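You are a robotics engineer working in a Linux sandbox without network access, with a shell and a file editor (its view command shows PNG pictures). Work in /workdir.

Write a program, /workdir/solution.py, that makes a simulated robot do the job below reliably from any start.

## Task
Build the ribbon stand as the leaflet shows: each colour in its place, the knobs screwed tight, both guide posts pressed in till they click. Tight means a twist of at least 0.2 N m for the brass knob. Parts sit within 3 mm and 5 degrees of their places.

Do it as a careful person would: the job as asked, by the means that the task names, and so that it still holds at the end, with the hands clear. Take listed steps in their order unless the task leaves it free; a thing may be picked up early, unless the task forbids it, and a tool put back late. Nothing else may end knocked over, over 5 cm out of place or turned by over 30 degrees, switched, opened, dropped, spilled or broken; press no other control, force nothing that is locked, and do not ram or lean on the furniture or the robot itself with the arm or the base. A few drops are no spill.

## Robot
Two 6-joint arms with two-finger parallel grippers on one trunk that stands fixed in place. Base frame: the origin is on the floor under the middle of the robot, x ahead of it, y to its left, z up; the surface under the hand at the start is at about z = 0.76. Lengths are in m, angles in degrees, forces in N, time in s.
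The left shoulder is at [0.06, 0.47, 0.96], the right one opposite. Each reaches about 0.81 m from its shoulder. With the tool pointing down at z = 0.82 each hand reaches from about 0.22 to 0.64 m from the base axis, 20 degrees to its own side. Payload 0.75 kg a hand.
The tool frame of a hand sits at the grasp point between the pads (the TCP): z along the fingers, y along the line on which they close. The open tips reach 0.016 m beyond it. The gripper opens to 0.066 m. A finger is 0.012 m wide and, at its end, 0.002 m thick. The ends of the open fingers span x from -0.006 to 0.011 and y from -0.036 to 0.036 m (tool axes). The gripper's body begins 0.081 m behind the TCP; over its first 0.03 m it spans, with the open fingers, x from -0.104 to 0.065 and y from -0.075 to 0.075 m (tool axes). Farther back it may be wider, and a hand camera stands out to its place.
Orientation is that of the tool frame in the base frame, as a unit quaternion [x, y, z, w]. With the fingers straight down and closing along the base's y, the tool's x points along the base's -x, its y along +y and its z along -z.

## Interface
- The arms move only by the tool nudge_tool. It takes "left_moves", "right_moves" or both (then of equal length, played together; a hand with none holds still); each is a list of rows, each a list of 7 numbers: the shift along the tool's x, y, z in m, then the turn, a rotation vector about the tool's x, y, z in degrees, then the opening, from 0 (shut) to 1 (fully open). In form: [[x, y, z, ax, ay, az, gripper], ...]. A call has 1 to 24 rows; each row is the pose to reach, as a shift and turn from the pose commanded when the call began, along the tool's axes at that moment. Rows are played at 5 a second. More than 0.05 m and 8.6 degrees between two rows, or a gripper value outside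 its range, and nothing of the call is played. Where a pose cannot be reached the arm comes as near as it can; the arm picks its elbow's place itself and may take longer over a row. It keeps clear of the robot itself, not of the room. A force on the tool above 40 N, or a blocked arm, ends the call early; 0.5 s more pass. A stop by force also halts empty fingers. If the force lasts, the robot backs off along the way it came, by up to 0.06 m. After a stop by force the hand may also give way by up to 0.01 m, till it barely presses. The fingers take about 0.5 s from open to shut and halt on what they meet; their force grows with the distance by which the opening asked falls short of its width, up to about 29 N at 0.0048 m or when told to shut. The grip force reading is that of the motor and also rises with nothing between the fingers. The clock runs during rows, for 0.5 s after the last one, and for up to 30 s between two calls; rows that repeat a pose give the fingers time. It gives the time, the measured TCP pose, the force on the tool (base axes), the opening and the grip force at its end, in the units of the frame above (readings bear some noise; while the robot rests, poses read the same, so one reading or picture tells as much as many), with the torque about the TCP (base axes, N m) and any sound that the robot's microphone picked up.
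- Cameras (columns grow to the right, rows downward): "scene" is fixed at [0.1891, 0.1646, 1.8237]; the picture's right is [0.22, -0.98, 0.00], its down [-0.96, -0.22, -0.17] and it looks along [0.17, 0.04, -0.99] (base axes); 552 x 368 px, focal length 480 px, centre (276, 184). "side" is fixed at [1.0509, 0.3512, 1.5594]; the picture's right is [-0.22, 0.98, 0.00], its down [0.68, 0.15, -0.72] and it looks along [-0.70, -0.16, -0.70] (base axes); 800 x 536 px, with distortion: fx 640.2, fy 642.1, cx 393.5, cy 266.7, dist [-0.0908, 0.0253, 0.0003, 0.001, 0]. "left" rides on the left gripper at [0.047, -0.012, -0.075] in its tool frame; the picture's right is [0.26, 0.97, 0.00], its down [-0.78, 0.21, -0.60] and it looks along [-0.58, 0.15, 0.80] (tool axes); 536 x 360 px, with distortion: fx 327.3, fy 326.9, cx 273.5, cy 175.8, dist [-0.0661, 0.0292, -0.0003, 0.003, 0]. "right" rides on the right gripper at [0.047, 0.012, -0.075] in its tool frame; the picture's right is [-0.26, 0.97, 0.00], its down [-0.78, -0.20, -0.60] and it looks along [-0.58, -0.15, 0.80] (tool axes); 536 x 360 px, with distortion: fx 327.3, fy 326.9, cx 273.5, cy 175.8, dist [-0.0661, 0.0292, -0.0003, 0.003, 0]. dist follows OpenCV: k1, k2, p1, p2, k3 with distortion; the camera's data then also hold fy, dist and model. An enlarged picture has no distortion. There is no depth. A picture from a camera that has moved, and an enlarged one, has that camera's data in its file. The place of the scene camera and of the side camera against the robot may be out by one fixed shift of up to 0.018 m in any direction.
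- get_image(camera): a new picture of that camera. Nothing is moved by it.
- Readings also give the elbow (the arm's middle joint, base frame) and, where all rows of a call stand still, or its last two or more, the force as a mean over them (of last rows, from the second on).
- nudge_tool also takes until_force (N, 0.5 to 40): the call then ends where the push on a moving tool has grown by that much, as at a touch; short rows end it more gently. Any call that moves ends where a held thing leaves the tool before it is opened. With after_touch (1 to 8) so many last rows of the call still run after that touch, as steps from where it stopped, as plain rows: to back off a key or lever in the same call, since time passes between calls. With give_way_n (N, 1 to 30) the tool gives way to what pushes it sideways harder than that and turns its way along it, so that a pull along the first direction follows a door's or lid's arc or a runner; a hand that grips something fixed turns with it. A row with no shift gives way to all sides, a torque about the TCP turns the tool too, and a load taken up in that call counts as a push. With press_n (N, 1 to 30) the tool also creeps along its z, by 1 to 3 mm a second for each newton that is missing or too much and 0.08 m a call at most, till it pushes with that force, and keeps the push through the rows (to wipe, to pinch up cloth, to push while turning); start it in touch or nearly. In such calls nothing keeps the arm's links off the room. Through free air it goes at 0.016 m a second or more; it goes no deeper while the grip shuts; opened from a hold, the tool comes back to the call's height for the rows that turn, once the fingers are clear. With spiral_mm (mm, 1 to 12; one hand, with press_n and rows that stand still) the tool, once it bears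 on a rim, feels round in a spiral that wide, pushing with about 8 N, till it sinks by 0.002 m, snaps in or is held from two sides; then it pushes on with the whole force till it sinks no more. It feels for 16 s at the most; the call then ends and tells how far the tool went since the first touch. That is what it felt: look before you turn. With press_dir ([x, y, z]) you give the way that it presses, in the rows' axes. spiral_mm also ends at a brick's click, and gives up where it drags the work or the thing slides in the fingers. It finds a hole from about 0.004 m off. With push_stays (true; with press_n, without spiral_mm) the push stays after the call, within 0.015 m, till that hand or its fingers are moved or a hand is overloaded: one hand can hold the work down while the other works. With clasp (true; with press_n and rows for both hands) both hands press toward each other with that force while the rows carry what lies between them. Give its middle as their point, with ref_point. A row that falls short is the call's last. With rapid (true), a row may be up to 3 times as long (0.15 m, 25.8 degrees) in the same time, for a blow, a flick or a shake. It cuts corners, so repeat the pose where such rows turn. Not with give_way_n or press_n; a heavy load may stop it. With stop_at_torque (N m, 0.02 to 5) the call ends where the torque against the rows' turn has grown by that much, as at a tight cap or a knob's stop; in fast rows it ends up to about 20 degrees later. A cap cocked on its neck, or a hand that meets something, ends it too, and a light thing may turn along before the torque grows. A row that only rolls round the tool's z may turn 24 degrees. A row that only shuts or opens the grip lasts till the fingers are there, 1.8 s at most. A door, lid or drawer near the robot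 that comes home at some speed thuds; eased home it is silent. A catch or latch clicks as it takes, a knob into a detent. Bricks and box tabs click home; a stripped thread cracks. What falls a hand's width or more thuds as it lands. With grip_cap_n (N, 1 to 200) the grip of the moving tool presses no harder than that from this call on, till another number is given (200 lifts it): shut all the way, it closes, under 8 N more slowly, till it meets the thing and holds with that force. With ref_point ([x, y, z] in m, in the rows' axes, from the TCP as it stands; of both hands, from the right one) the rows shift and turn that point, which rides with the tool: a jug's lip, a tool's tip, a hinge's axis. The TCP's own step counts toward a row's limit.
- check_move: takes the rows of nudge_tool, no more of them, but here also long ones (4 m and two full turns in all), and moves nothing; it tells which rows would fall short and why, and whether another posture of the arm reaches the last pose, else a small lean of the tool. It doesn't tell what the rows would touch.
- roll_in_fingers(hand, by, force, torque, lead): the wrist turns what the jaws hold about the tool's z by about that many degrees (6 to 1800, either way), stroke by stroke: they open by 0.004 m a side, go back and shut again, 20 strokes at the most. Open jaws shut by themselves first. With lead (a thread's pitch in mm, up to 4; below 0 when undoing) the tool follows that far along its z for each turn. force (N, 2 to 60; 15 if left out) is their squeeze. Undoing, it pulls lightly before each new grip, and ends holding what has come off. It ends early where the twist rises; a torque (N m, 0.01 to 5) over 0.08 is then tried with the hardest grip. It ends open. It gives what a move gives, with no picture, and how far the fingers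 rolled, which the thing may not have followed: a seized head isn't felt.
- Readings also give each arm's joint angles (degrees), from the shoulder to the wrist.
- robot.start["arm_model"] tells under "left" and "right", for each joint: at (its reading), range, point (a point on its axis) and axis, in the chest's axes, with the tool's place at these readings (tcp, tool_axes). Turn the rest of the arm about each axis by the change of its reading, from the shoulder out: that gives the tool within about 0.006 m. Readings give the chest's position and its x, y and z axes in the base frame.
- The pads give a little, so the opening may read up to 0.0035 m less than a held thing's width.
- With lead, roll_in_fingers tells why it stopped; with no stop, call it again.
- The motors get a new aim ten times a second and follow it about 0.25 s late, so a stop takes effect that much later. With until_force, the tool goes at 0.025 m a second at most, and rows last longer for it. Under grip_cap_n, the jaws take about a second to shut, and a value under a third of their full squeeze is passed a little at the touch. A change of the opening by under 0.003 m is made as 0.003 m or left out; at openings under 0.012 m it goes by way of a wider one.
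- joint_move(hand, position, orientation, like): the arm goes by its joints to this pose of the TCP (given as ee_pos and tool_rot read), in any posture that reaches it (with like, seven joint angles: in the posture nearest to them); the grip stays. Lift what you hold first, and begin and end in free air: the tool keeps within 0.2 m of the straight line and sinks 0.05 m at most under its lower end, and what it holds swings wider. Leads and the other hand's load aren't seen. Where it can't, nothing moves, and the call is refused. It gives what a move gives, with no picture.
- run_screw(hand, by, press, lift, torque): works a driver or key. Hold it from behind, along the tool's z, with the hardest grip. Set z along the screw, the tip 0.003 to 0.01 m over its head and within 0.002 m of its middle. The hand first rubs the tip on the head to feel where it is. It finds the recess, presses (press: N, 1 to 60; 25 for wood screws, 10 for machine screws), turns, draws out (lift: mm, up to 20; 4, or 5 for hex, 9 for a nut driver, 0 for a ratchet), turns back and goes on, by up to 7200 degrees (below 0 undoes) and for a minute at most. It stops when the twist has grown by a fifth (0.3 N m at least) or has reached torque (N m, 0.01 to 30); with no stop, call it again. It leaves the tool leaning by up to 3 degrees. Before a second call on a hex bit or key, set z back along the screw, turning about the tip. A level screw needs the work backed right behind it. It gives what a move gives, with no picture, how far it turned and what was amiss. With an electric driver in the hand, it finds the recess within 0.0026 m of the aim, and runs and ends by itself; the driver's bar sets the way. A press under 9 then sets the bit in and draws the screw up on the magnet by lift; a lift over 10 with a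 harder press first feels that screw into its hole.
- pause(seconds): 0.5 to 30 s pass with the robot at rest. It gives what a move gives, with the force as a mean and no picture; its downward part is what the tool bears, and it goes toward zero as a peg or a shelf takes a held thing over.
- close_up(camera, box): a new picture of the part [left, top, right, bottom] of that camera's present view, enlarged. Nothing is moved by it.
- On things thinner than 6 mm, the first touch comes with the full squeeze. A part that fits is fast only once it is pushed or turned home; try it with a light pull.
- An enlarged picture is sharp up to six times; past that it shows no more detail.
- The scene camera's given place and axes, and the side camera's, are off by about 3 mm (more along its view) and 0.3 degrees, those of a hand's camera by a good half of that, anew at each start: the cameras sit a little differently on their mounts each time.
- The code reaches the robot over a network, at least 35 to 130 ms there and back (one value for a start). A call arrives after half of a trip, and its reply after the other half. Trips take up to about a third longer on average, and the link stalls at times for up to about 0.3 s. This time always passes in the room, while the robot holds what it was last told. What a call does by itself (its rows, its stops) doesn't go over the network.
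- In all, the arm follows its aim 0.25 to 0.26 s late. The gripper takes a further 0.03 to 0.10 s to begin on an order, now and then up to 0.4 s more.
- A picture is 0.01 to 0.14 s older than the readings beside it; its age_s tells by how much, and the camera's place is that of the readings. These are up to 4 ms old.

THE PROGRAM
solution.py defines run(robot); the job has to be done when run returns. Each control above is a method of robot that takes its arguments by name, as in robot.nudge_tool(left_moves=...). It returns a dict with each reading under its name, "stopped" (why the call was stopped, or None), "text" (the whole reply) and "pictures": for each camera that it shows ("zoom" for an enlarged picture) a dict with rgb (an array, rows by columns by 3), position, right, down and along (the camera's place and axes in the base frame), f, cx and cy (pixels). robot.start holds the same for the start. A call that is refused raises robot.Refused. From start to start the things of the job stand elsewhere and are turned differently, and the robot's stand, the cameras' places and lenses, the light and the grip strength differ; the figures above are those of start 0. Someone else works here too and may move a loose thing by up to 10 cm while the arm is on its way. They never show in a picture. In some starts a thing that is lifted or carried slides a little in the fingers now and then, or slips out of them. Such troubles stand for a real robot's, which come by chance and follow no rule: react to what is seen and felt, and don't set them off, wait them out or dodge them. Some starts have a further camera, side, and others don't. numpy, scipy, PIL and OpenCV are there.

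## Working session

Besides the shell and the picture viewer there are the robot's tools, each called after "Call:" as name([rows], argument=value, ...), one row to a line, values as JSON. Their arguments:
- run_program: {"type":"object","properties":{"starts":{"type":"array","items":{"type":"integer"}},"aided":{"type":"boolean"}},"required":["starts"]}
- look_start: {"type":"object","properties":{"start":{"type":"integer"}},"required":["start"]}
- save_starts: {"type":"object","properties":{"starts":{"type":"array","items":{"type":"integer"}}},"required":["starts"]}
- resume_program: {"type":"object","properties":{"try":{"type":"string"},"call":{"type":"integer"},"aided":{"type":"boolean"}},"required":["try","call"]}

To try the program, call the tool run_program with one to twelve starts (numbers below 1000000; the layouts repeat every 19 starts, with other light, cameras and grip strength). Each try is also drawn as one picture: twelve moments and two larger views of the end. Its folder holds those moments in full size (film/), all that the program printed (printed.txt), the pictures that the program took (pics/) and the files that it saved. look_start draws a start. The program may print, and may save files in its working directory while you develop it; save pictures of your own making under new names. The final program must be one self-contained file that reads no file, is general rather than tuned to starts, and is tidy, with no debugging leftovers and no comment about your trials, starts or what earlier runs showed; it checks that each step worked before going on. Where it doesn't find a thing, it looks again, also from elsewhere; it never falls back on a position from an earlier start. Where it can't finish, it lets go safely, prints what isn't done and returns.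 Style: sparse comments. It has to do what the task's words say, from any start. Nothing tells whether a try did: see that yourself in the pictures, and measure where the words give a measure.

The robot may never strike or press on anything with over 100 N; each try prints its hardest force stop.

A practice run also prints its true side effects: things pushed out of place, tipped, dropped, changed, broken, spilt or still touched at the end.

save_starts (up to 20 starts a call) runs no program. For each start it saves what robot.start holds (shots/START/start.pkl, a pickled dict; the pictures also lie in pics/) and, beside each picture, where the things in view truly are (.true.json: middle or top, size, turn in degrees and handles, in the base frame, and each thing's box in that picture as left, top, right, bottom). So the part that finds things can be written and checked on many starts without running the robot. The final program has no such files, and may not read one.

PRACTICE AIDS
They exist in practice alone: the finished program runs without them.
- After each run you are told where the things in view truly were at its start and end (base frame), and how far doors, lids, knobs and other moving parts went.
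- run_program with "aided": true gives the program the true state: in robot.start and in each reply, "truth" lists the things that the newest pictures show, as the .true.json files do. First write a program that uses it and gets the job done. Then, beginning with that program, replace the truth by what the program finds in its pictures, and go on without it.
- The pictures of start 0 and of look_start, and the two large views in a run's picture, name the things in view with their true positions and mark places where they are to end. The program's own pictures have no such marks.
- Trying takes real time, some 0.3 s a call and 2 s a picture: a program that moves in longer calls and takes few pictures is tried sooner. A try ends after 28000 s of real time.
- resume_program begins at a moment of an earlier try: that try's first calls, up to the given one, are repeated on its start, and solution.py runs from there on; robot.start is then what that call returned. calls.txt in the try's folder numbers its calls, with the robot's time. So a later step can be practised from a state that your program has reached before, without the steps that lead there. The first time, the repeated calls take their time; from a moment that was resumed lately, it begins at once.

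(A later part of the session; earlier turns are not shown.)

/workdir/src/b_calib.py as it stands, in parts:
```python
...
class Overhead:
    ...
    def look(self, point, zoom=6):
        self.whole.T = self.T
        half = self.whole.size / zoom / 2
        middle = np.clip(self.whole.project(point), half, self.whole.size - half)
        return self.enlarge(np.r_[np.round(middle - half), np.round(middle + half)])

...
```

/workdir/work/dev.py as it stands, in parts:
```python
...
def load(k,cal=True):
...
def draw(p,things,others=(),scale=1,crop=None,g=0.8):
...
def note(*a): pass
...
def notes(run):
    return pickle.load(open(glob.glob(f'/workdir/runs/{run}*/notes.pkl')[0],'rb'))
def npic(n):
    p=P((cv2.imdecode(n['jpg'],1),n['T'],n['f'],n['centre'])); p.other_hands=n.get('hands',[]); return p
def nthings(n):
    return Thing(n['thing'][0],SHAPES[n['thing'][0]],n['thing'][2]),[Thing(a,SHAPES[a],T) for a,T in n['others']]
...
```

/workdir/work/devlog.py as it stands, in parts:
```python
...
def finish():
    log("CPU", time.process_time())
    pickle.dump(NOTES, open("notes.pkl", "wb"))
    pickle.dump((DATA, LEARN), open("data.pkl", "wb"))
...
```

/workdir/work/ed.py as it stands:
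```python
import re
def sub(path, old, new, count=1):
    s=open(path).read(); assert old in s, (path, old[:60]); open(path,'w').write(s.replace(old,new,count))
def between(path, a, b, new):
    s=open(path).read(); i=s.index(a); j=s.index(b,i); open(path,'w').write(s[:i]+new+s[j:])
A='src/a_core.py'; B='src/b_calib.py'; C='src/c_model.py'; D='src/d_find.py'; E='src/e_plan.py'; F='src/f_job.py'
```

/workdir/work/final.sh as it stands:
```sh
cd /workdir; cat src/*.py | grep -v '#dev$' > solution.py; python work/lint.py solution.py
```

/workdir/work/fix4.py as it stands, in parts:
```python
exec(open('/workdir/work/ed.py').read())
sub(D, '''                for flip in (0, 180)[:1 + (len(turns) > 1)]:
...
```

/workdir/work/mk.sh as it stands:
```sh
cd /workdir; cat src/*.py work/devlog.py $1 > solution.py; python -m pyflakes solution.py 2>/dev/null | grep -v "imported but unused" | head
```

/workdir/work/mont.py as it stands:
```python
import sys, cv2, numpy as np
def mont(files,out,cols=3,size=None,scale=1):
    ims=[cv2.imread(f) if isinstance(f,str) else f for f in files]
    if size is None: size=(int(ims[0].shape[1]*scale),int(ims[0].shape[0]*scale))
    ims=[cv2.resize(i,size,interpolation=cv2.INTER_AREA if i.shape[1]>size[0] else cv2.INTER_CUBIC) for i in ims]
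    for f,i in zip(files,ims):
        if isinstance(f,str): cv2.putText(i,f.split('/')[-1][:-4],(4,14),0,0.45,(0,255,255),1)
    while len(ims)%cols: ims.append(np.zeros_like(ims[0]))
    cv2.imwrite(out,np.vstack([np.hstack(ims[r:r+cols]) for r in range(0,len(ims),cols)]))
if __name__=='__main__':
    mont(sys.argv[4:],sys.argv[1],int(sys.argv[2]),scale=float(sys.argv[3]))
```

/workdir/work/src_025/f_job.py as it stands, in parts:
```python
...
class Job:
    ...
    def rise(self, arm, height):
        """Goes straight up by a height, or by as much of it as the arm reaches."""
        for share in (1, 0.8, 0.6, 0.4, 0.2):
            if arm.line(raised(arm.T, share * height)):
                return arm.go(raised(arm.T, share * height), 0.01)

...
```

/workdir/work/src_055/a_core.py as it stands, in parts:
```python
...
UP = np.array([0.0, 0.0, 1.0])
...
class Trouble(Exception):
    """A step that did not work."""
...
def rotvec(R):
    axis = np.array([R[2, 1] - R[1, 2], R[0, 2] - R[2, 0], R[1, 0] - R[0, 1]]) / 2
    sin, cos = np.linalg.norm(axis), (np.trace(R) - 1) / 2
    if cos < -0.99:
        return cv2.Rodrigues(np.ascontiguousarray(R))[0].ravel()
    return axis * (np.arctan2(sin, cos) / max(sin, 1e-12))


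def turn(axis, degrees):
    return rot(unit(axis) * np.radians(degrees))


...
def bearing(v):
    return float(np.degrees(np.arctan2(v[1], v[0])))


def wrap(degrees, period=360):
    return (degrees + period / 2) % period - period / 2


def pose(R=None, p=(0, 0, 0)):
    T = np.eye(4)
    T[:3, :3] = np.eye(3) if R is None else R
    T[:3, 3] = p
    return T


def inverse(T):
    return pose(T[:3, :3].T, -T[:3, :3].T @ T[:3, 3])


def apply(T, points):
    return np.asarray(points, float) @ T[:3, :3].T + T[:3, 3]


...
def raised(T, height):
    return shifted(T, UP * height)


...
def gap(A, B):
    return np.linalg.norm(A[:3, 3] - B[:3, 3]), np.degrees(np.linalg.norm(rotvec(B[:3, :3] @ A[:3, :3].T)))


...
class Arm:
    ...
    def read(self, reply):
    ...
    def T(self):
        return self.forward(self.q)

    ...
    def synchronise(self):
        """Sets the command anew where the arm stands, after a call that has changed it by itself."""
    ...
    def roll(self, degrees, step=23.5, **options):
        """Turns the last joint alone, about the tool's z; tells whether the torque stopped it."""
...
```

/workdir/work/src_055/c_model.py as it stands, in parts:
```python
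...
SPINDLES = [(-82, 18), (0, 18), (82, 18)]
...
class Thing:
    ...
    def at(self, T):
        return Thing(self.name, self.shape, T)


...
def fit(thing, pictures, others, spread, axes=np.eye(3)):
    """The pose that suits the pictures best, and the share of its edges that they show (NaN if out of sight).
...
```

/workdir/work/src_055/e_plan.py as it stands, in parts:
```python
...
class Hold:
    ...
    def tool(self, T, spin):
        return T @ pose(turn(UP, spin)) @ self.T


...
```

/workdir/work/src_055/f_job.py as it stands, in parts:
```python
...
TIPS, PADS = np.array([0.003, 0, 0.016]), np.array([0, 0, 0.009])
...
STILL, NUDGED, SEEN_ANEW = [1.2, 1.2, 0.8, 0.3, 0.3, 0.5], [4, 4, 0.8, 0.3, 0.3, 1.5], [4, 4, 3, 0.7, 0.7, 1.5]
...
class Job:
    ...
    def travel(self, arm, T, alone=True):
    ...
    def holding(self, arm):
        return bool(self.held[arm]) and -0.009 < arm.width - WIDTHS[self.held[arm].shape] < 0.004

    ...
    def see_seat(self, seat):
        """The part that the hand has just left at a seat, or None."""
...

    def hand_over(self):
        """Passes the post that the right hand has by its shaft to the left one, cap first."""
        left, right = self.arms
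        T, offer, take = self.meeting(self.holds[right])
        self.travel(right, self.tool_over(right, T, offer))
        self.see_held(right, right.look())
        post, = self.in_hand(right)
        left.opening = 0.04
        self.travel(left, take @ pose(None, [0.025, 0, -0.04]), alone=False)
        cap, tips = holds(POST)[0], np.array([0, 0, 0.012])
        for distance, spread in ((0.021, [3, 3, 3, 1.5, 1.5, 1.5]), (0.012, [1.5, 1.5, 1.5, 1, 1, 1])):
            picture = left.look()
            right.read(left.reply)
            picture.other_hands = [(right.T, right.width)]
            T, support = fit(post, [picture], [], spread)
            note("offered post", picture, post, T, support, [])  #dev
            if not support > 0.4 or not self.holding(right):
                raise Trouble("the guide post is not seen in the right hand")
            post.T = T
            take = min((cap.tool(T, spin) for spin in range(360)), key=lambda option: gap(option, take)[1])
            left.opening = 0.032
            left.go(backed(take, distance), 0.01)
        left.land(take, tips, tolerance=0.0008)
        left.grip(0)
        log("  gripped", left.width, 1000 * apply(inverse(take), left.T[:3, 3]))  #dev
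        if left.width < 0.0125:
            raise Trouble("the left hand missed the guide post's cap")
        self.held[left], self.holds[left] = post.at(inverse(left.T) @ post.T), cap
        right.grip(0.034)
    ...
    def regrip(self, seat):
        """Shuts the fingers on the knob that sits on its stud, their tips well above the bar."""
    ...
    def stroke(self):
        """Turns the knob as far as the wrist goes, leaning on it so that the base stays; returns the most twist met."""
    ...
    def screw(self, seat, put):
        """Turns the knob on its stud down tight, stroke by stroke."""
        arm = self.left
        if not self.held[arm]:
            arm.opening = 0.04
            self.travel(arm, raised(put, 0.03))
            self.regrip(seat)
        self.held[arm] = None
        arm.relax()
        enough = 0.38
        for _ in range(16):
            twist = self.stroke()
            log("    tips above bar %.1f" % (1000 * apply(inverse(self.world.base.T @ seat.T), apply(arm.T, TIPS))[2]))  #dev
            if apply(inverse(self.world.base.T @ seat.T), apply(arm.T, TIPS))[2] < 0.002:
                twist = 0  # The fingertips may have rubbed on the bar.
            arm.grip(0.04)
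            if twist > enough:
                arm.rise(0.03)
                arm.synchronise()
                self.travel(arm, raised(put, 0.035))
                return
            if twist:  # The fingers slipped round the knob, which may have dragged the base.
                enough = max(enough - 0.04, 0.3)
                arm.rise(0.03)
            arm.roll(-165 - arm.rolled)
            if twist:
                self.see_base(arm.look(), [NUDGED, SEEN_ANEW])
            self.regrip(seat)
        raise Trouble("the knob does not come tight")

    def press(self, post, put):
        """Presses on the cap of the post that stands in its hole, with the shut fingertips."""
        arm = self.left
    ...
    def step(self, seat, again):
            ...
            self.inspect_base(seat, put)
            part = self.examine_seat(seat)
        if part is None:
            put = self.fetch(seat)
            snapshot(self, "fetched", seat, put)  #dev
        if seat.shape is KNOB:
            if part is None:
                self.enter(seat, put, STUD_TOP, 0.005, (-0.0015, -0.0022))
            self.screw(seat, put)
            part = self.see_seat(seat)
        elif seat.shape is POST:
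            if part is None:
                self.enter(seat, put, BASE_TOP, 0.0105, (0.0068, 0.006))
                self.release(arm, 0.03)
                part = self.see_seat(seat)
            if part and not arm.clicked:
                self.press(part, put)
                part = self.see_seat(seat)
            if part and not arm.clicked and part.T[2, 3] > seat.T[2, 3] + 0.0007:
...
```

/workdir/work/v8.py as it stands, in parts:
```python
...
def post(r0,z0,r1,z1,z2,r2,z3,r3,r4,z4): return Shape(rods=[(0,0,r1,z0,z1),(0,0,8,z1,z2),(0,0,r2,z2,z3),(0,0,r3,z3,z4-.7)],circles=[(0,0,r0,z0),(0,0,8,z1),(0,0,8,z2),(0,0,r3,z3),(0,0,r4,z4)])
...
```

View /workdir/work/a.png

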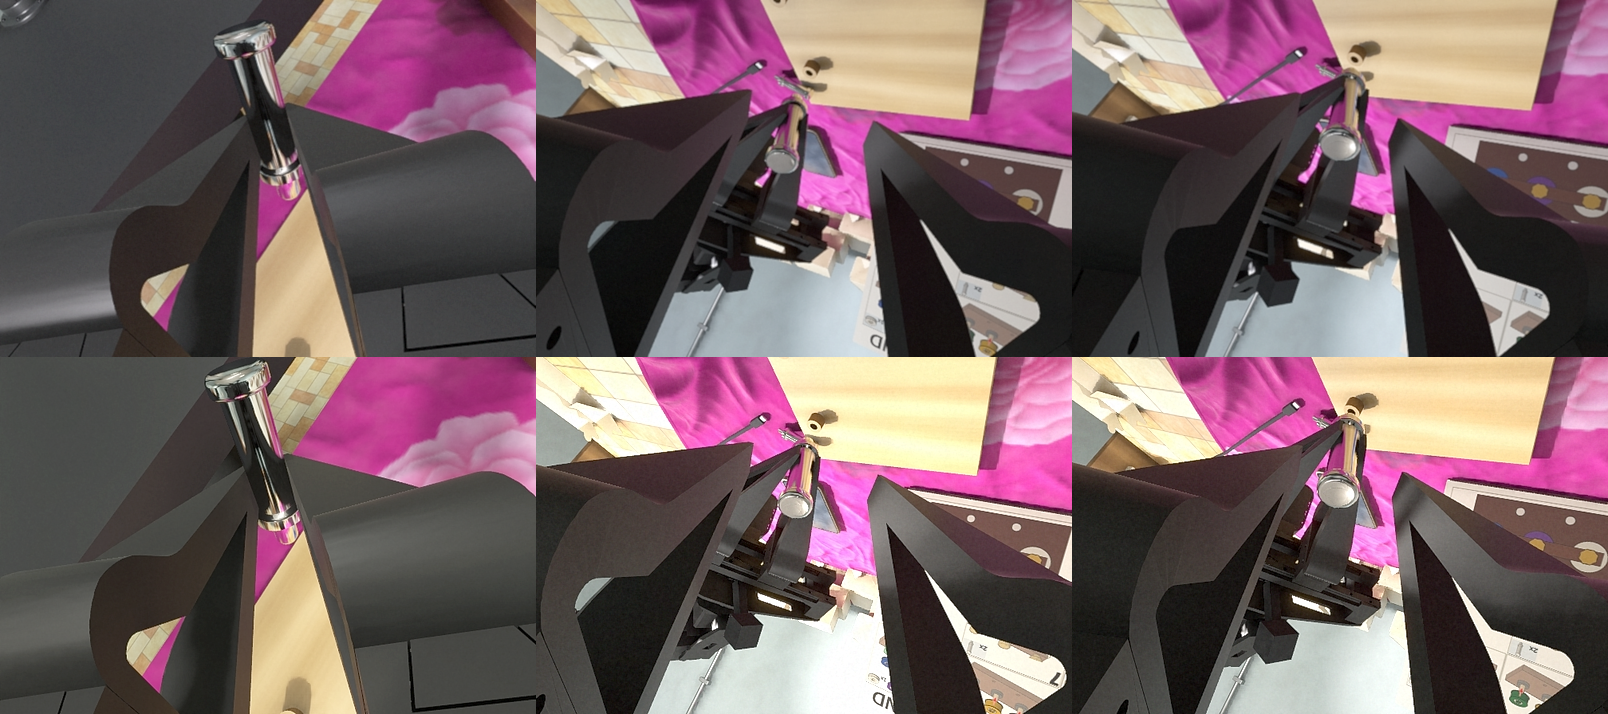

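```bash
cd /workdir && cat > work/offer2.py <<'E'
exec(open('/workdir/work/dev.py').read())
def log(*a): pass
runs=sorted(glob.glob('runs/04[89]_*')+glob.glob('runs/054_*'))[int(sys.argv[1])::2]
out=[]
CAP=UP*0.065
for d in runs:
    run=os.path.basename(d); N=notes(run)
    for i,n in enumerate(N):
        if n['what']!='offered post' or N[i-1]['what']=='offered post' or N[i+1]['what']!='offered post': continue
        p,q,r=npic(n),npic(N[i+1]),npic(N[i-1])
        Lt,Rt=N[i+1]['hands'][0][0],n['hands'][1][0]
        used=N[i+1]['thing'][2]
        seen=None
        if N[i+2]['what']=='held guide post':
            G=inverse(N[i+2]['hands'][0][0])@N[i+2]['thing'][2]; seen=(1000*apply(G,CAP),G[:3,2])
        t,_=nthings(n); t.T=n['thing'][1]; res={}
        def rel(T): return 1000*(apply(T,CAP)-apply(used,CAP))@Lt[:3,:3]
        for name,s,pics in (('pivot',[3,3,3,1.5,8,1.5],[p]),('both',[3,3,3,1.5,8,1.5],[p,r]),('wide',[4,3,5,2,10,2],[p])):
            A,a=fit(t,pics,[],s,Rt[:3,:3]); B,b=fit(t.at(A),[q],[],[1.5,1.5,1.5,1,2,1],Rt[:3,:3])
            res[name]=(a,b,rel(B),np.degrees(rotvec(B[:3,:3]@t.T[:3,:3].T))@Rt[:3,:3])
        out.append((run,i,seen,res,inverse(Rt)@t.T))
pickle.dump(out,open('work/offer2_%s.pkl'%sys.argv[1],'wb'))
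E
(OMP_NUM_THREADS=1 python work/offer2.py 0 & OMP_NUM_THREADS=1 python work/offer2.py 1; wait); python - <<'E'
import pickle,numpy as np
np.set_printoptions(precision=1,suppress=True,linewidth=200)
O=sorted(sum((pickle.load(open(f'/workdir/work/offer2_{k}.pkl','rb')) for k in (0,1)),[]),key=lambda o:o[:2])
ok=[o for o in O if o[2] is not None]
S=np.array([o[2][0] for o in ok]); print(len(O),len(ok),'seen cap mean',S.mean(0),'sd',S.std(0))
for name in ('pivot','both','wide'):
    P=np.array([o[3][name][2] for o in ok]); print(name,'pred mean',P.mean(0),'sd',P.std(0),'left sd',(S-P).std(0),'left mean',(S-P).mean(0),'support',np.mean([o[3][name][1] for o in ok]).round(2))
for o in O:
    if o[2] is None or abs(o[2][0][0]-S[:,0].mean())>2.2 or max(np.abs(v[2]).max() for v in o[3].values())>4:
        print(o[0][9:],o[1],'ax',(100*o[4][:3,2]).round(),'seen',None if o[2] is None else o[2][0],' | '.join('%.2f %s %.0f'%(v[1],v[2],v[3][1]) for v in o[3].values()))
E
```

```text
73 72 seen cap mean [ 1.8 -0.1 -2.6] sd [2.2 0.7 2.1]
pivot pred mean [-0.7  0.  -0.1] sd [2.2 0.3 1.4] left sd [1.6 0.9 1.9] left mean [ 2.5 -0.1 -2.5] support 0.69
both pred mean [ 0.1 -0.  -0.6] sd [2.3 0.4 1.7] left sd [2.5 0.9 1.7] left mean [ 1.7 -0.1 -2. ] support 0.66
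wide pred mean [-1.   0.1  0.4] sd [2.3 0.4 1.7] left sd [1.7 0.8 2.1] left mean [ 2.8 -0.2 -3. ] support 0.69
1995 222 ax [99. -2. 14.] seen [-4.  -0.7  2.6] 0.72 [-4.3 -0.2  1.1] 10 | 0.65 [-3.2 -0.1  1.1] 6 | 0.71 [-4.3 -0.2  0.8] 10
1997 124 ax [-97.   1.  26.] seen [ 0.7 -0.6 -4.7] 0.58 [-1.9  0.6  3. ] 0 | 0.58 [-1.5  0.4  2.2] 0 | 0.59 [-3.3  1.   4.8] -0
1999 152 ax [100.  -1.   9.] seen [-2.6  0.1  2.4] 0.76 [-3.4 -0.2  3.2] 8 | 0.50 [ 5.5 -1.3  4.9] -2 | 0.76 [-3.5 -0.2  3.3] 8
2011 155 ax [-96.   0.  27.] seen [-1.1  0.1  1.2] 0.59 [-0.1 -0.2  0.3] -0 | 0.62 [ 0.8 -0.1 -0.7] 1 | 0.61 [-0.4 -0.1  0.8] -0
2014 173 ax [99.  0. 15.] seen [-5.7 -0.3 -4.2] 0.77 [-7.2 -0.  -1.3] 9 | 0.64 [-5.5 -1.4 -1.3] 7 | 0.77 [-7.2  0.  -1.2] 9
2017 235 ax [99. -2. 11.] seen [ 0.7 -0.9 -2.7] 0.70 [-6.9  1.3 -0.5] 9 | 0.69 [-7.3  1.2  0.5] 9 | 0.70 [-6.8  1.3 -0.7] 9
2021 195 ax [99. -3. 17.] seen [-1.9 -1.2  1.6] 0.69 [-4.7  1.1  2. ] 6 | 0.72 [-3.9  1.2  1.2] 5 | 0.70 [-5.2  1.1  2.6] 7
2024 157 ax [99. -2. 13.] seen [-0.5  0.6  1.9] 0.73 [-2.4  0.   2. ] 8 | 0.72 [-1.4 -0.1  0.9] 7 | 0.72 [-2.6  0.1  2.4] 8
2025 169 ax [-100.   -1.    2.] seen [ 4.   0.1 -4.4] 0.74 [-0.  -0.1  0.2] -1 | 0.71 [ 0.3 -0.  -0.6] -1 | 0.73 [0.  0.  0.3] -1
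2028 152 ax [98.  1. 18.] seen [ 0.2 -0.5 -2.8] 0.77 [-7.6  0.8 -2.2] 9 | 0.70 [-6.3  0.5 -1. ] 7 | 0.77 [-7.7  0.8 -2. ] 9
2029 124 ax [99. -2. 13.] seen [-0.1 -1.  -3.5] 0.71 [-2.5  0.2 -0.2] 3 | 0.69 [-2.9  0.3 -0.2] 4 | 0.70 [-5.3  0.5  3. ] 7
2033 190 ax [96.  2. 27.] seen [ 3.  -0.  -2.4] 0.73 [ 1.3 -0.1 -3.3] -2 | 0.71 [ 0.7  0.1 -0.8] -2 | 0.66 [ 3.1  0.1 -4.3] -4
2034 186 ax [99. -2. 15.] seen [-0.8 -0.2  2.7] 0.77 [-3.1 -0.1  2.6] 9 | 0.77 [-3.1 -0.1  2.6] 9 | 0.77 [-3.3 -0.1  2.9] 9
2036 176 ax [99. -1. 11.] seen [-1.7 -2.4 -4.3] 0.77 [-7.9  1.  -3.8] 8 | 0.72 [-7.7  0.6 -3.3] 8 | 0.77 [-8.   1.  -3.7] 9
2037 168 ax [99.  0. 12.] seen [-2.4 -0.3  2.1] 0.67 [-3.1 -0.1  2.4] 8 | 0.55 [ 1.  -0.4  3.4] 3 | 0.69 [-3.  -0.1  2.3] 8
2039 159 ax [-100.    1.   -1.] seen [ 6.   2.3 -7.2] 0.73 [ 0.2 -0.1 -0.1] -1 | 0.72 [ 1.  -0.2 -1.7] -1 | 0.74 [-0.1 -0.1  0.3] -1
2040 185 ax [99. -3. 16.] seen None 0.51 [6.6 1.6 0.6] -7 | 0.51 [4.3 2.6 0.2] -5 | 0.51 [6.5 1.6 0.6] -7
2040 199 ax [-100.    2.   -0.] seen [ 4.1  0.  -2.7] 0.75 [0.  0.1 1.4] -0 | 0.74 [0.6 0.1 0.3] -1 | 0.80 [-0.6  0.   2.6] 0
2042 214 ax [100.  -2.   7.] seen [-1.2  0.5 -0.4] 0.70 [-2.7 -0.2  1.3] 7 | 0.51 [7.  0.3 1.7] -5 | 0.72 [-2.9 -0.2  1.5] 8
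2043 178 ax [-100.   -1.    1.] seen [ 4.3  0.3 -4.9] 0.63 [ 1.7  0.1 -1. ] -4 | 0.68 [ 2.  -0.1 -2.4] -2 | 0.70 [ 1.6  0.1 -0.7] -4
2043 194 ax [99. -2. 12.] seen [-4.3  0.5  1.2] 0.68 [-3.8 -0.2  0.5] 10 | 0.62 [-1.9 -1.  -0. ] 9 | 0.68 [-3.7 -0.3  0.2] 10
```

```bash
cd /workdir && cat > work/offer3.py <<'E'
exec(open('/workdir/work/dev.py').read())
def log(*a): pass
runs=sorted(glob.glob('runs/04[89]_*')+glob.glob('runs/054_*'))[int(sys.argv[1])::2]
out=[]
CAP=UP*0.065
for d in runs:
    run=os.path.basename(d); N=notes(run)
    for i,n in enumerate(N):
        if n['what']!='offered post' or N[i-1]['what']=='offered post' or N[i+1]['what']!='offered post': continue
        p,q=npic(n),npic(N[i+1])
        Lt,Rt=N[i+1]['hands'][0][0],n['hands'][1][0]
        used=N[i+1]['thing'][2]
        seen=None
        if N[i+2]['what']=='held guide post':
            G=inverse(N[i+2]['hands'][0][0])@N[i+2]['thing'][2]; seen=(1000*apply(G,CAP),G[:3,2])
        t,_=nthings(n); t.T=n['thing'][1]; res={}
        def rel(T): return 1000*(apply(T,CAP)-apply(used,CAP))@Lt[:3,:3]
        pads=Rt@pose(None,PADS)
        F=[(deg,)+fit(t.at(pads@pose(turn([0,1,0],deg))@inverse(pads)@t.T),[p],[],[2.5,2.5,2.5,1.5,3,1.5],Rt[:3,:3]) for deg in (-10,-5,0,5,10,15)]
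        for name,price in (('free',0),('p2',0.002),('p5',0.005)):
            deg,A,a=max(F,key=lambda f:np.nan_to_num(f[2])-price*abs(f[0]))
            B,b=fit(t.at(A),[q],[],[1.5,1.5,1.5,1,1,1],Rt[:3,:3])
            res[name]=(a,b,rel(B),np.degrees(rotvec(B[:3,:3]@t.T[:3,:3].T))@Rt[:3,:3])
        out.append((run,i,seen,res,inverse(Rt)@t.T,[f[2] for f in F]))
pickle.dump(out,open('work/offer3_%s.pkl'%sys.argv[1],'wb'))
E
(OMP_NUM_THREADS=1 python work/offer3.py 0 & OMP_NUM_THREADS=1 python work/offer3.py 1; wait); python - <<'E'
import pickle,numpy as np
np.set_printoptions(precision=1,suppress=True,linewidth=200)
O=sorted(sum((pickle.load(open(f'/workdir/work/offer3_{k}.pkl','rb')) for k in (0,1)),[]),key=lambda o:o[:2])
ok=[o for o in O if o[2] is not None]
S=np.array([o[2][0] for o in ok]); print(len(O),len(ok),'seen cap mean',S.mean(0),'sd',S.std(0))
for name in O[0][3]:
    P=np.array([o[3][name][2] for o in ok]); print(name,'pred mean',P.mean(0),'sd',P.std(0),'left sd',(S-P).std(0),'left mean',(S-P).mean(0),'support',np.mean([o[3][name][1] for o in ok]).round(2))
for o in O:
    v=o[3]['p5']
    if o[2] is None or np.abs(v[2]).max()>3.5:
        print(o[0][9:],o[1],'ax',(100*o[4][:3,2]).round(),'seen',None if o[2] is None else o[2][0],'%.2f %s %.0f'%(v[1],v[2],v[3][1]),np.round(100*np.array(o[5])))
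for sign in (1,-1):
    sel=[o for o in O if o[4][0,2]*sign>0]
    print(sign,len(sel),'axis z',np.round(sorted(100*o[4][2,2] for o in sel)),'\n   turn',np.round([o[3]['p5'][3][1] for o in sorted(sel,key=lambda o:o[4][2,2])]))
E
```

```text
73 72 seen cap mean [ 1.8 -0.1 -2.6] sd [2.2 0.7 2.1]
free pred mean [-0.4  0.1 -0.3] sd [2.5 0.4 1.8] left sd [1.9 0.9 2. ] left mean [ 2.2 -0.2 -2.3] support 0.68
p2 pred mean [-0.5  0.1 -0.2] sd [2.4 0.4 1.6] left sd [1.7 0.9 2. ] left mean [ 2.3 -0.2 -2.3] support 0.68
p5 pred mean [-0.5  0.1 -0.3] sd [2.2 0.4 1.5] left sd [1.7 0.9 1.9] left mean [ 2.3 -0.2 -2.3] support 0.68
1995 222 ax [99. -2. 14.] seen [-4.  -0.7  2.6] 0.66 [-6.4 -0.9  4.3] 12 [46. 54. 59. 66. 70. 65.]
1997 124 ax [-97.   1.  26.] seen [ 0.7 -0.6 -4.7] 0.61 [-0.5  0.5  3.9] 1 [56. 56. 58. 64. 54. 42.]
2014 173 ax [99.  0. 15.] seen [-5.7 -0.3 -4.2] 0.78 [-6.8  0.  -1.6] 8 [53. 56. 58. 77. 75. 62.]
2017 235 ax [99. -2. 11.] seen [ 0.7 -0.9 -2.7] 0.69 [-6.7  1.3 -0.6] 8 [41. 45. 65. 69. 69. 69.]
2021 195 ax [99. -3. 17.] seen [-1.9 -1.2  1.6] 0.69 [-4.9  1.1  2.2] 6 [52. 60. 71. 75. 73. 63.]
2028 152 ax [98.  1. 18.] seen [ 0.2 -0.5 -2.8] 0.76 [-7.3  0.8 -2.5] 9 [49. 49. 58. 73. 72. 72.]
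2033 190 ax [96.  2. 27.] seen [ 3.  -0.  -2.4] 0.69 [ 3.5 -0.6 -1.5] -5 [40. 61. 59. 47. 44. 39.]
2036 176 ax [99. -1. 11.] seen [-1.7 -2.4 -4.3] 0.76 [-7.7  1.  -4. ] 8 [53. 52. 61. 76. 74. 68.]
2040 185 ax [99. -3. 16.] seen None 0.74 [-9.1  1.5 -0.9] 10 [58. 56. 56. 55. 74. 72.]
1 32 axis z [-1. -1.  0.  0.  0.  1.  1.  1.  2.  6.  7.  9. 11. 11. 12. 12. 13. 13. 14. 15. 15. 16. 16. 17. 17. 18. 26. 27. 27. 28. 30. 32.] 
   turn [-1.  3. -1. -2. -0. -1. -1. -1. -1.  6.  5.  7.  8.  8.  8.  6.  3.  8. 12.  8.  9.  7. 10.  6. -1.  9.  1. -5. -1. -5. -0. -2.]
-1 41 axis z [-2. -1. -1. -1. -0. -0. -0.  0.  0.  0.  1.  1.  1.  1.  1.  1.  1.  1.  1.  1.  1.  1.  2.  2.  2.  2.  2.  3.  4.  6.  8. 11. 13. 18. 25. 25. 26. 26. 27. 27. 28.] 
   turn [ -1.  -1.  -1.  -2.  -2.  -1. -10.  -0.  -1.   1.   4.  -1.  -0.  -4.  -1.  -1.  -1.  -1.  -2.  -3.  -2.  -4.  -2.  -1.  -1.  -4.   1.  -4.  -5.  -2.  -2.  -0.  -2.  -1.  -0.  -2.   1.  -0.  -0.
   0.   0.]
```

```bash
cd /workdir && python - <<'E'
exec(open('/workdir/work/ed.py').read())
sub(F,'''    def hand_over(self):
''','''    def see_offered(self, post, pivots, spread):
        """Measures the post in the right hand with the left camera, trying angles by which it may have pivoted."""
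        left, right = self.arms
        picture = left.look()
        right.read(left.reply)
        picture.other_hands = [(right.T, right.width)]
        pads, fits = right.T @ pose(None, PADS), []
        for pivot in pivots:
            guess = post.at(pads @ pose(turn([0, 1, 0], pivot)) @ inverse(pads) @ post.T)
            T, support = fit(guess, [picture], [], spread, pads[:3, :3])
            fits.append((0.005 * abs(pivot) - np.nan_to_num(support), T, support))
        _, T, support = min(fits, key=cheapest)
        note("offered post", picture, post, T, support, [])  #dev
        if not support > 0.4 or not self.holding(right):
            raise Trouble("the guide post is not seen in the right hand")
        post.T = T

    def hand_over(self):
''')
between(F,'''        for distance, spread in ((0.021, [3, 3, 3''','''            left.opening = 0.032''','''        for distance, pivots, spread in ((0.021, range(-15, 16, 5), [2.5, 2.5, 2.5, 1.5, 3, 1.5]),
                                         (0.012, [0], [1.5, 1.5, 1.5, 1, 1, 1])):
            self.see_offered(post, pivots, spread)
            take = min((cap.tool(post.T, spin) for spin in range(360)), key=lambda option: gap(option, take)[1])
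''')
E
cat > work/b123.py <<'E'
exec(open('/workdir/work/dev.py').read())
N=notes('054_start2043'); n=N[123]
p=npic(n); t,o=nthings(n); t.T=n['thing'][1]
print('later', 1000*(t.at(N[131]['thing'][2]).middle-t.middle), wrap(bearing(N[131]['thing'][2][:3,0])-bearing(t.T[:3,0])))
ims=[]
def rep(A,a): print('%.2f'%a,1000*(t.at(A).middle-t.middle),'%.1f'%wrap(bearing(A[:3,0])-bearing(t.T[:3,0])),'knob',1000*(apply(A,k)-apply(t.T,k)))
k=np.array([*SPINDLES[0],0])/1000
for s in (NUDGED,SEEN_ANEW,[6,6,0.8,0.3,0.3,4]):
    A,a=fit(t,[p],o,s); rep(A,a)
    ims.append(draw(p,[t.at(A)],o))
for deg in (-12,-9,-6,-3,3):
    K=t.T@pose(None,k)
    A,a=fit(t.at(K@pose(turn(UP,deg))@inverse(K)@t.T),[p],o,NUDGED); print(deg,end=' '); rep(A,a)
cv2.imwrite('/workdir/work/a.png',np.hstack([ims[0],ims[2]]))
E
OMP_NUM_THREADS=1 python work/b123.py; sed -n 322,338p runs/054_start2043/log.txt | cut -c1-150
```

```text
later [-2.88  7.93  0.15] -3.212358790753882
0.49 [1.07 0.34 0.32] 2.7 knob [ 1.62 -3.49  0.53]
0.52 [ 0.75 -0.13  1.67] 2.0 knob [ 1.38 -2.61  1.3 ]
0.51 [1.16 0.43 0.22] 2.8 knob [ 1.76 -3.61  0.43]
-12 0.38 [  9.79 -16.03  -0.02] -12.5 knob [8.95 2.21 0.06]
-9 0.32 [  4.05 -16.87  -0.1 ] -8.1 knob [ 3.09 -5.03 -0.11]
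-6 0.37 [  3.12 -11.34  -0.1 ] -5.5 knob [ 2.33 -3.38 -0.19]
-3 0.42 [ 2.87 -5.23 -0.16] -1.3 knob [ 2.69 -3.26 -0.33]
3 0.52 [1.16 0.47 0.17] 2.8 knob [ 1.75 -3.61  0.41]
    tips above bar 6.3
    regrip [-0.43  2.07  2.23] tilt 2.4
    settled 2 [ 0.11 -0.53] above 0.4 askew 0.55
    push [ 1.8 -1.5  8.8] [325.83 204.93 866.15] 
    stroke twist 0.07 w 26.2 [-5.6  3.7  1.2]
    tips above bar 5.8
    regrip [-0.83 -0.12  3.  ] tilt 3.1
    settled 0 [0.33 0.72] above 8.2 askew -0.23
    sunk 2 above -1.5 beyond 0.03 [-2.2  2.5  0.9]
    regrip [0.13 1.58 1.49] tilt 0.5
    settled 1 [-0.63  0.63] above -0.1 askew -0.26
    push [-2.8  5.3  4.2] [326.49 203.43 866.51] 
    push [-3.6  4.2  7.4] [326.49 203.43 866.41] 
    push [-4.6  4.4 10.5] [326.6  203.53 866.4 ] 
    stroke twist 0.06 w 26.2 [-0.2 -1.   6.1]
    tips above bar 6.9
    regrip [-2.92  2.36  1.87] tilt 0.7
```

View /workdir/work/a.png

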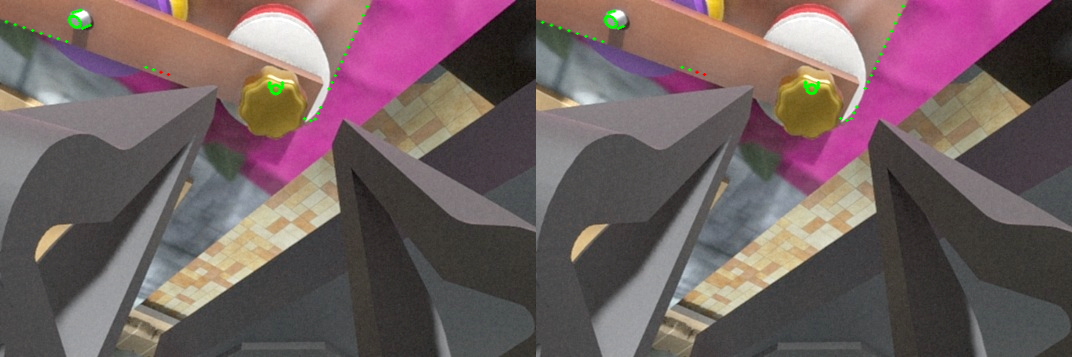

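```bash
cd /workdir && python - <<'E'
exec(open('/workdir/work/ed.py').read())
between(F,'''            if twist > enough:
''','''            self.regrip(seat)
        raise Trouble("the knob does not come tight")''','''            if twist:
                arm.rise(0.03)
                arm.synchronise()
                self.travel(arm, raised(put, 0.035))
                knob = self.see_seat(seat)
                if twist > enough or knob is None:
                    return knob
                enough = max(enough - 0.04, 0.3)  # The fingers slipped round the knob, or the base turned along.
            else:
                arm.roll(-165 - arm.rolled)
''')
sub(F,'"""Turns the knob on its stud down tight, stroke by stroke."""','"""Turns the knob on its stud down tight, stroke by stroke; returns it as seen then, or None."""')
sub(F,'''            self.screw(seat, put)
            part = self.see_seat(seat)
''','''            part = self.screw(seat, put)
''')
E
grep -n "def screw" -A34 src/f_job.py; sh work/final.sh; sh work/mk.sh
```

```text
721:    def screw(self, seat, put):
722-        """Turns the knob on its stud down tight, stroke by stroke; returns it as seen then, or None."""
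723-        arm = self.left
724-        if not self.held[arm]:
725-            arm.opening = 0.04
726-            self.travel(arm, raised(put, 0.03))
727-            self.regrip(seat)
728-        self.held[arm] = None
729-        arm.relax()
730-        enough = 0.38
731-        for _ in range(16):
732-            twist = self.stroke()
733-            log("    tips above bar %.1f" % (1000 * apply(inverse(self.world.base.T @ seat.T), apply(arm.T, TIPS))[2]))  #dev
734-            if apply(inverse(self.world.base.T @ seat.T), apply(arm.T, TIPS))[2] < 0.002:
735-                twist = 0  # The fingertips may have rubbed on the bar.
736-            arm.grip(0.04)
737-            if twist:
738-                arm.rise(0.03)
739-                arm.synchronise()
740-                self.travel(arm, raised(put, 0.035))
741-                knob = self.see_seat(seat)
742-                if twist > enough or knob is None:
743-                    return knob
744-                enough = max(enough - 0.04, 0.3)  # The fingers slipped round the knob, or the base turned along.
745-            else:
746-                arm.roll(-165 - arm.rolled)
747-            self.regrip(seat)
748-        raise Trouble("the knob does not come tight")
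749-
750-    def press(self, post, put):
751-        """Presses on the cap of the post that stands in its hole, with the shut fingertips."""
752-        arm = self.left
753-        top = apply(self.world.base.T @ post.T, UP * POST.high[2])
754-        if gap(arm.T, raised(put, 0.03))[0] > 0.015:
755-            self.travel(arm, raised(put, 0.03))
attrs never read set()
2147 lines
```

```bash
cd /workdir && python - <<'E'
exec(open('/workdir/work/ed.py').read())
sub(F,'''            else:
                arm.roll(-165 - arm.rolled)
''','''            arm.roll(-165 - arm.rolled)
''')
E
sh work/final.sh; sed -i 's/    log("CPU", time.process_time())/    log("CPU", time.process_time(), [l.strip() for l in open("\/proc\/self\/status") if "VmHWM" in l])/' work/devlog.py; sh work/mk.sh; python -c "print([ (s,s%19) for s in (2068,2066,2059,2062,2085,2078,2081,2065,2052,2053,2056,2063)])"
```

```text
attrs never read set()
2146 lines
[(2068, 16), (2066, 14), (2059, 7), (2062, 10), (2085, 14), (2078, 7), (2081, 10), (2065, 13), (2052, 0), (2053, 1), (2056, 4), (2063, 11)]
```

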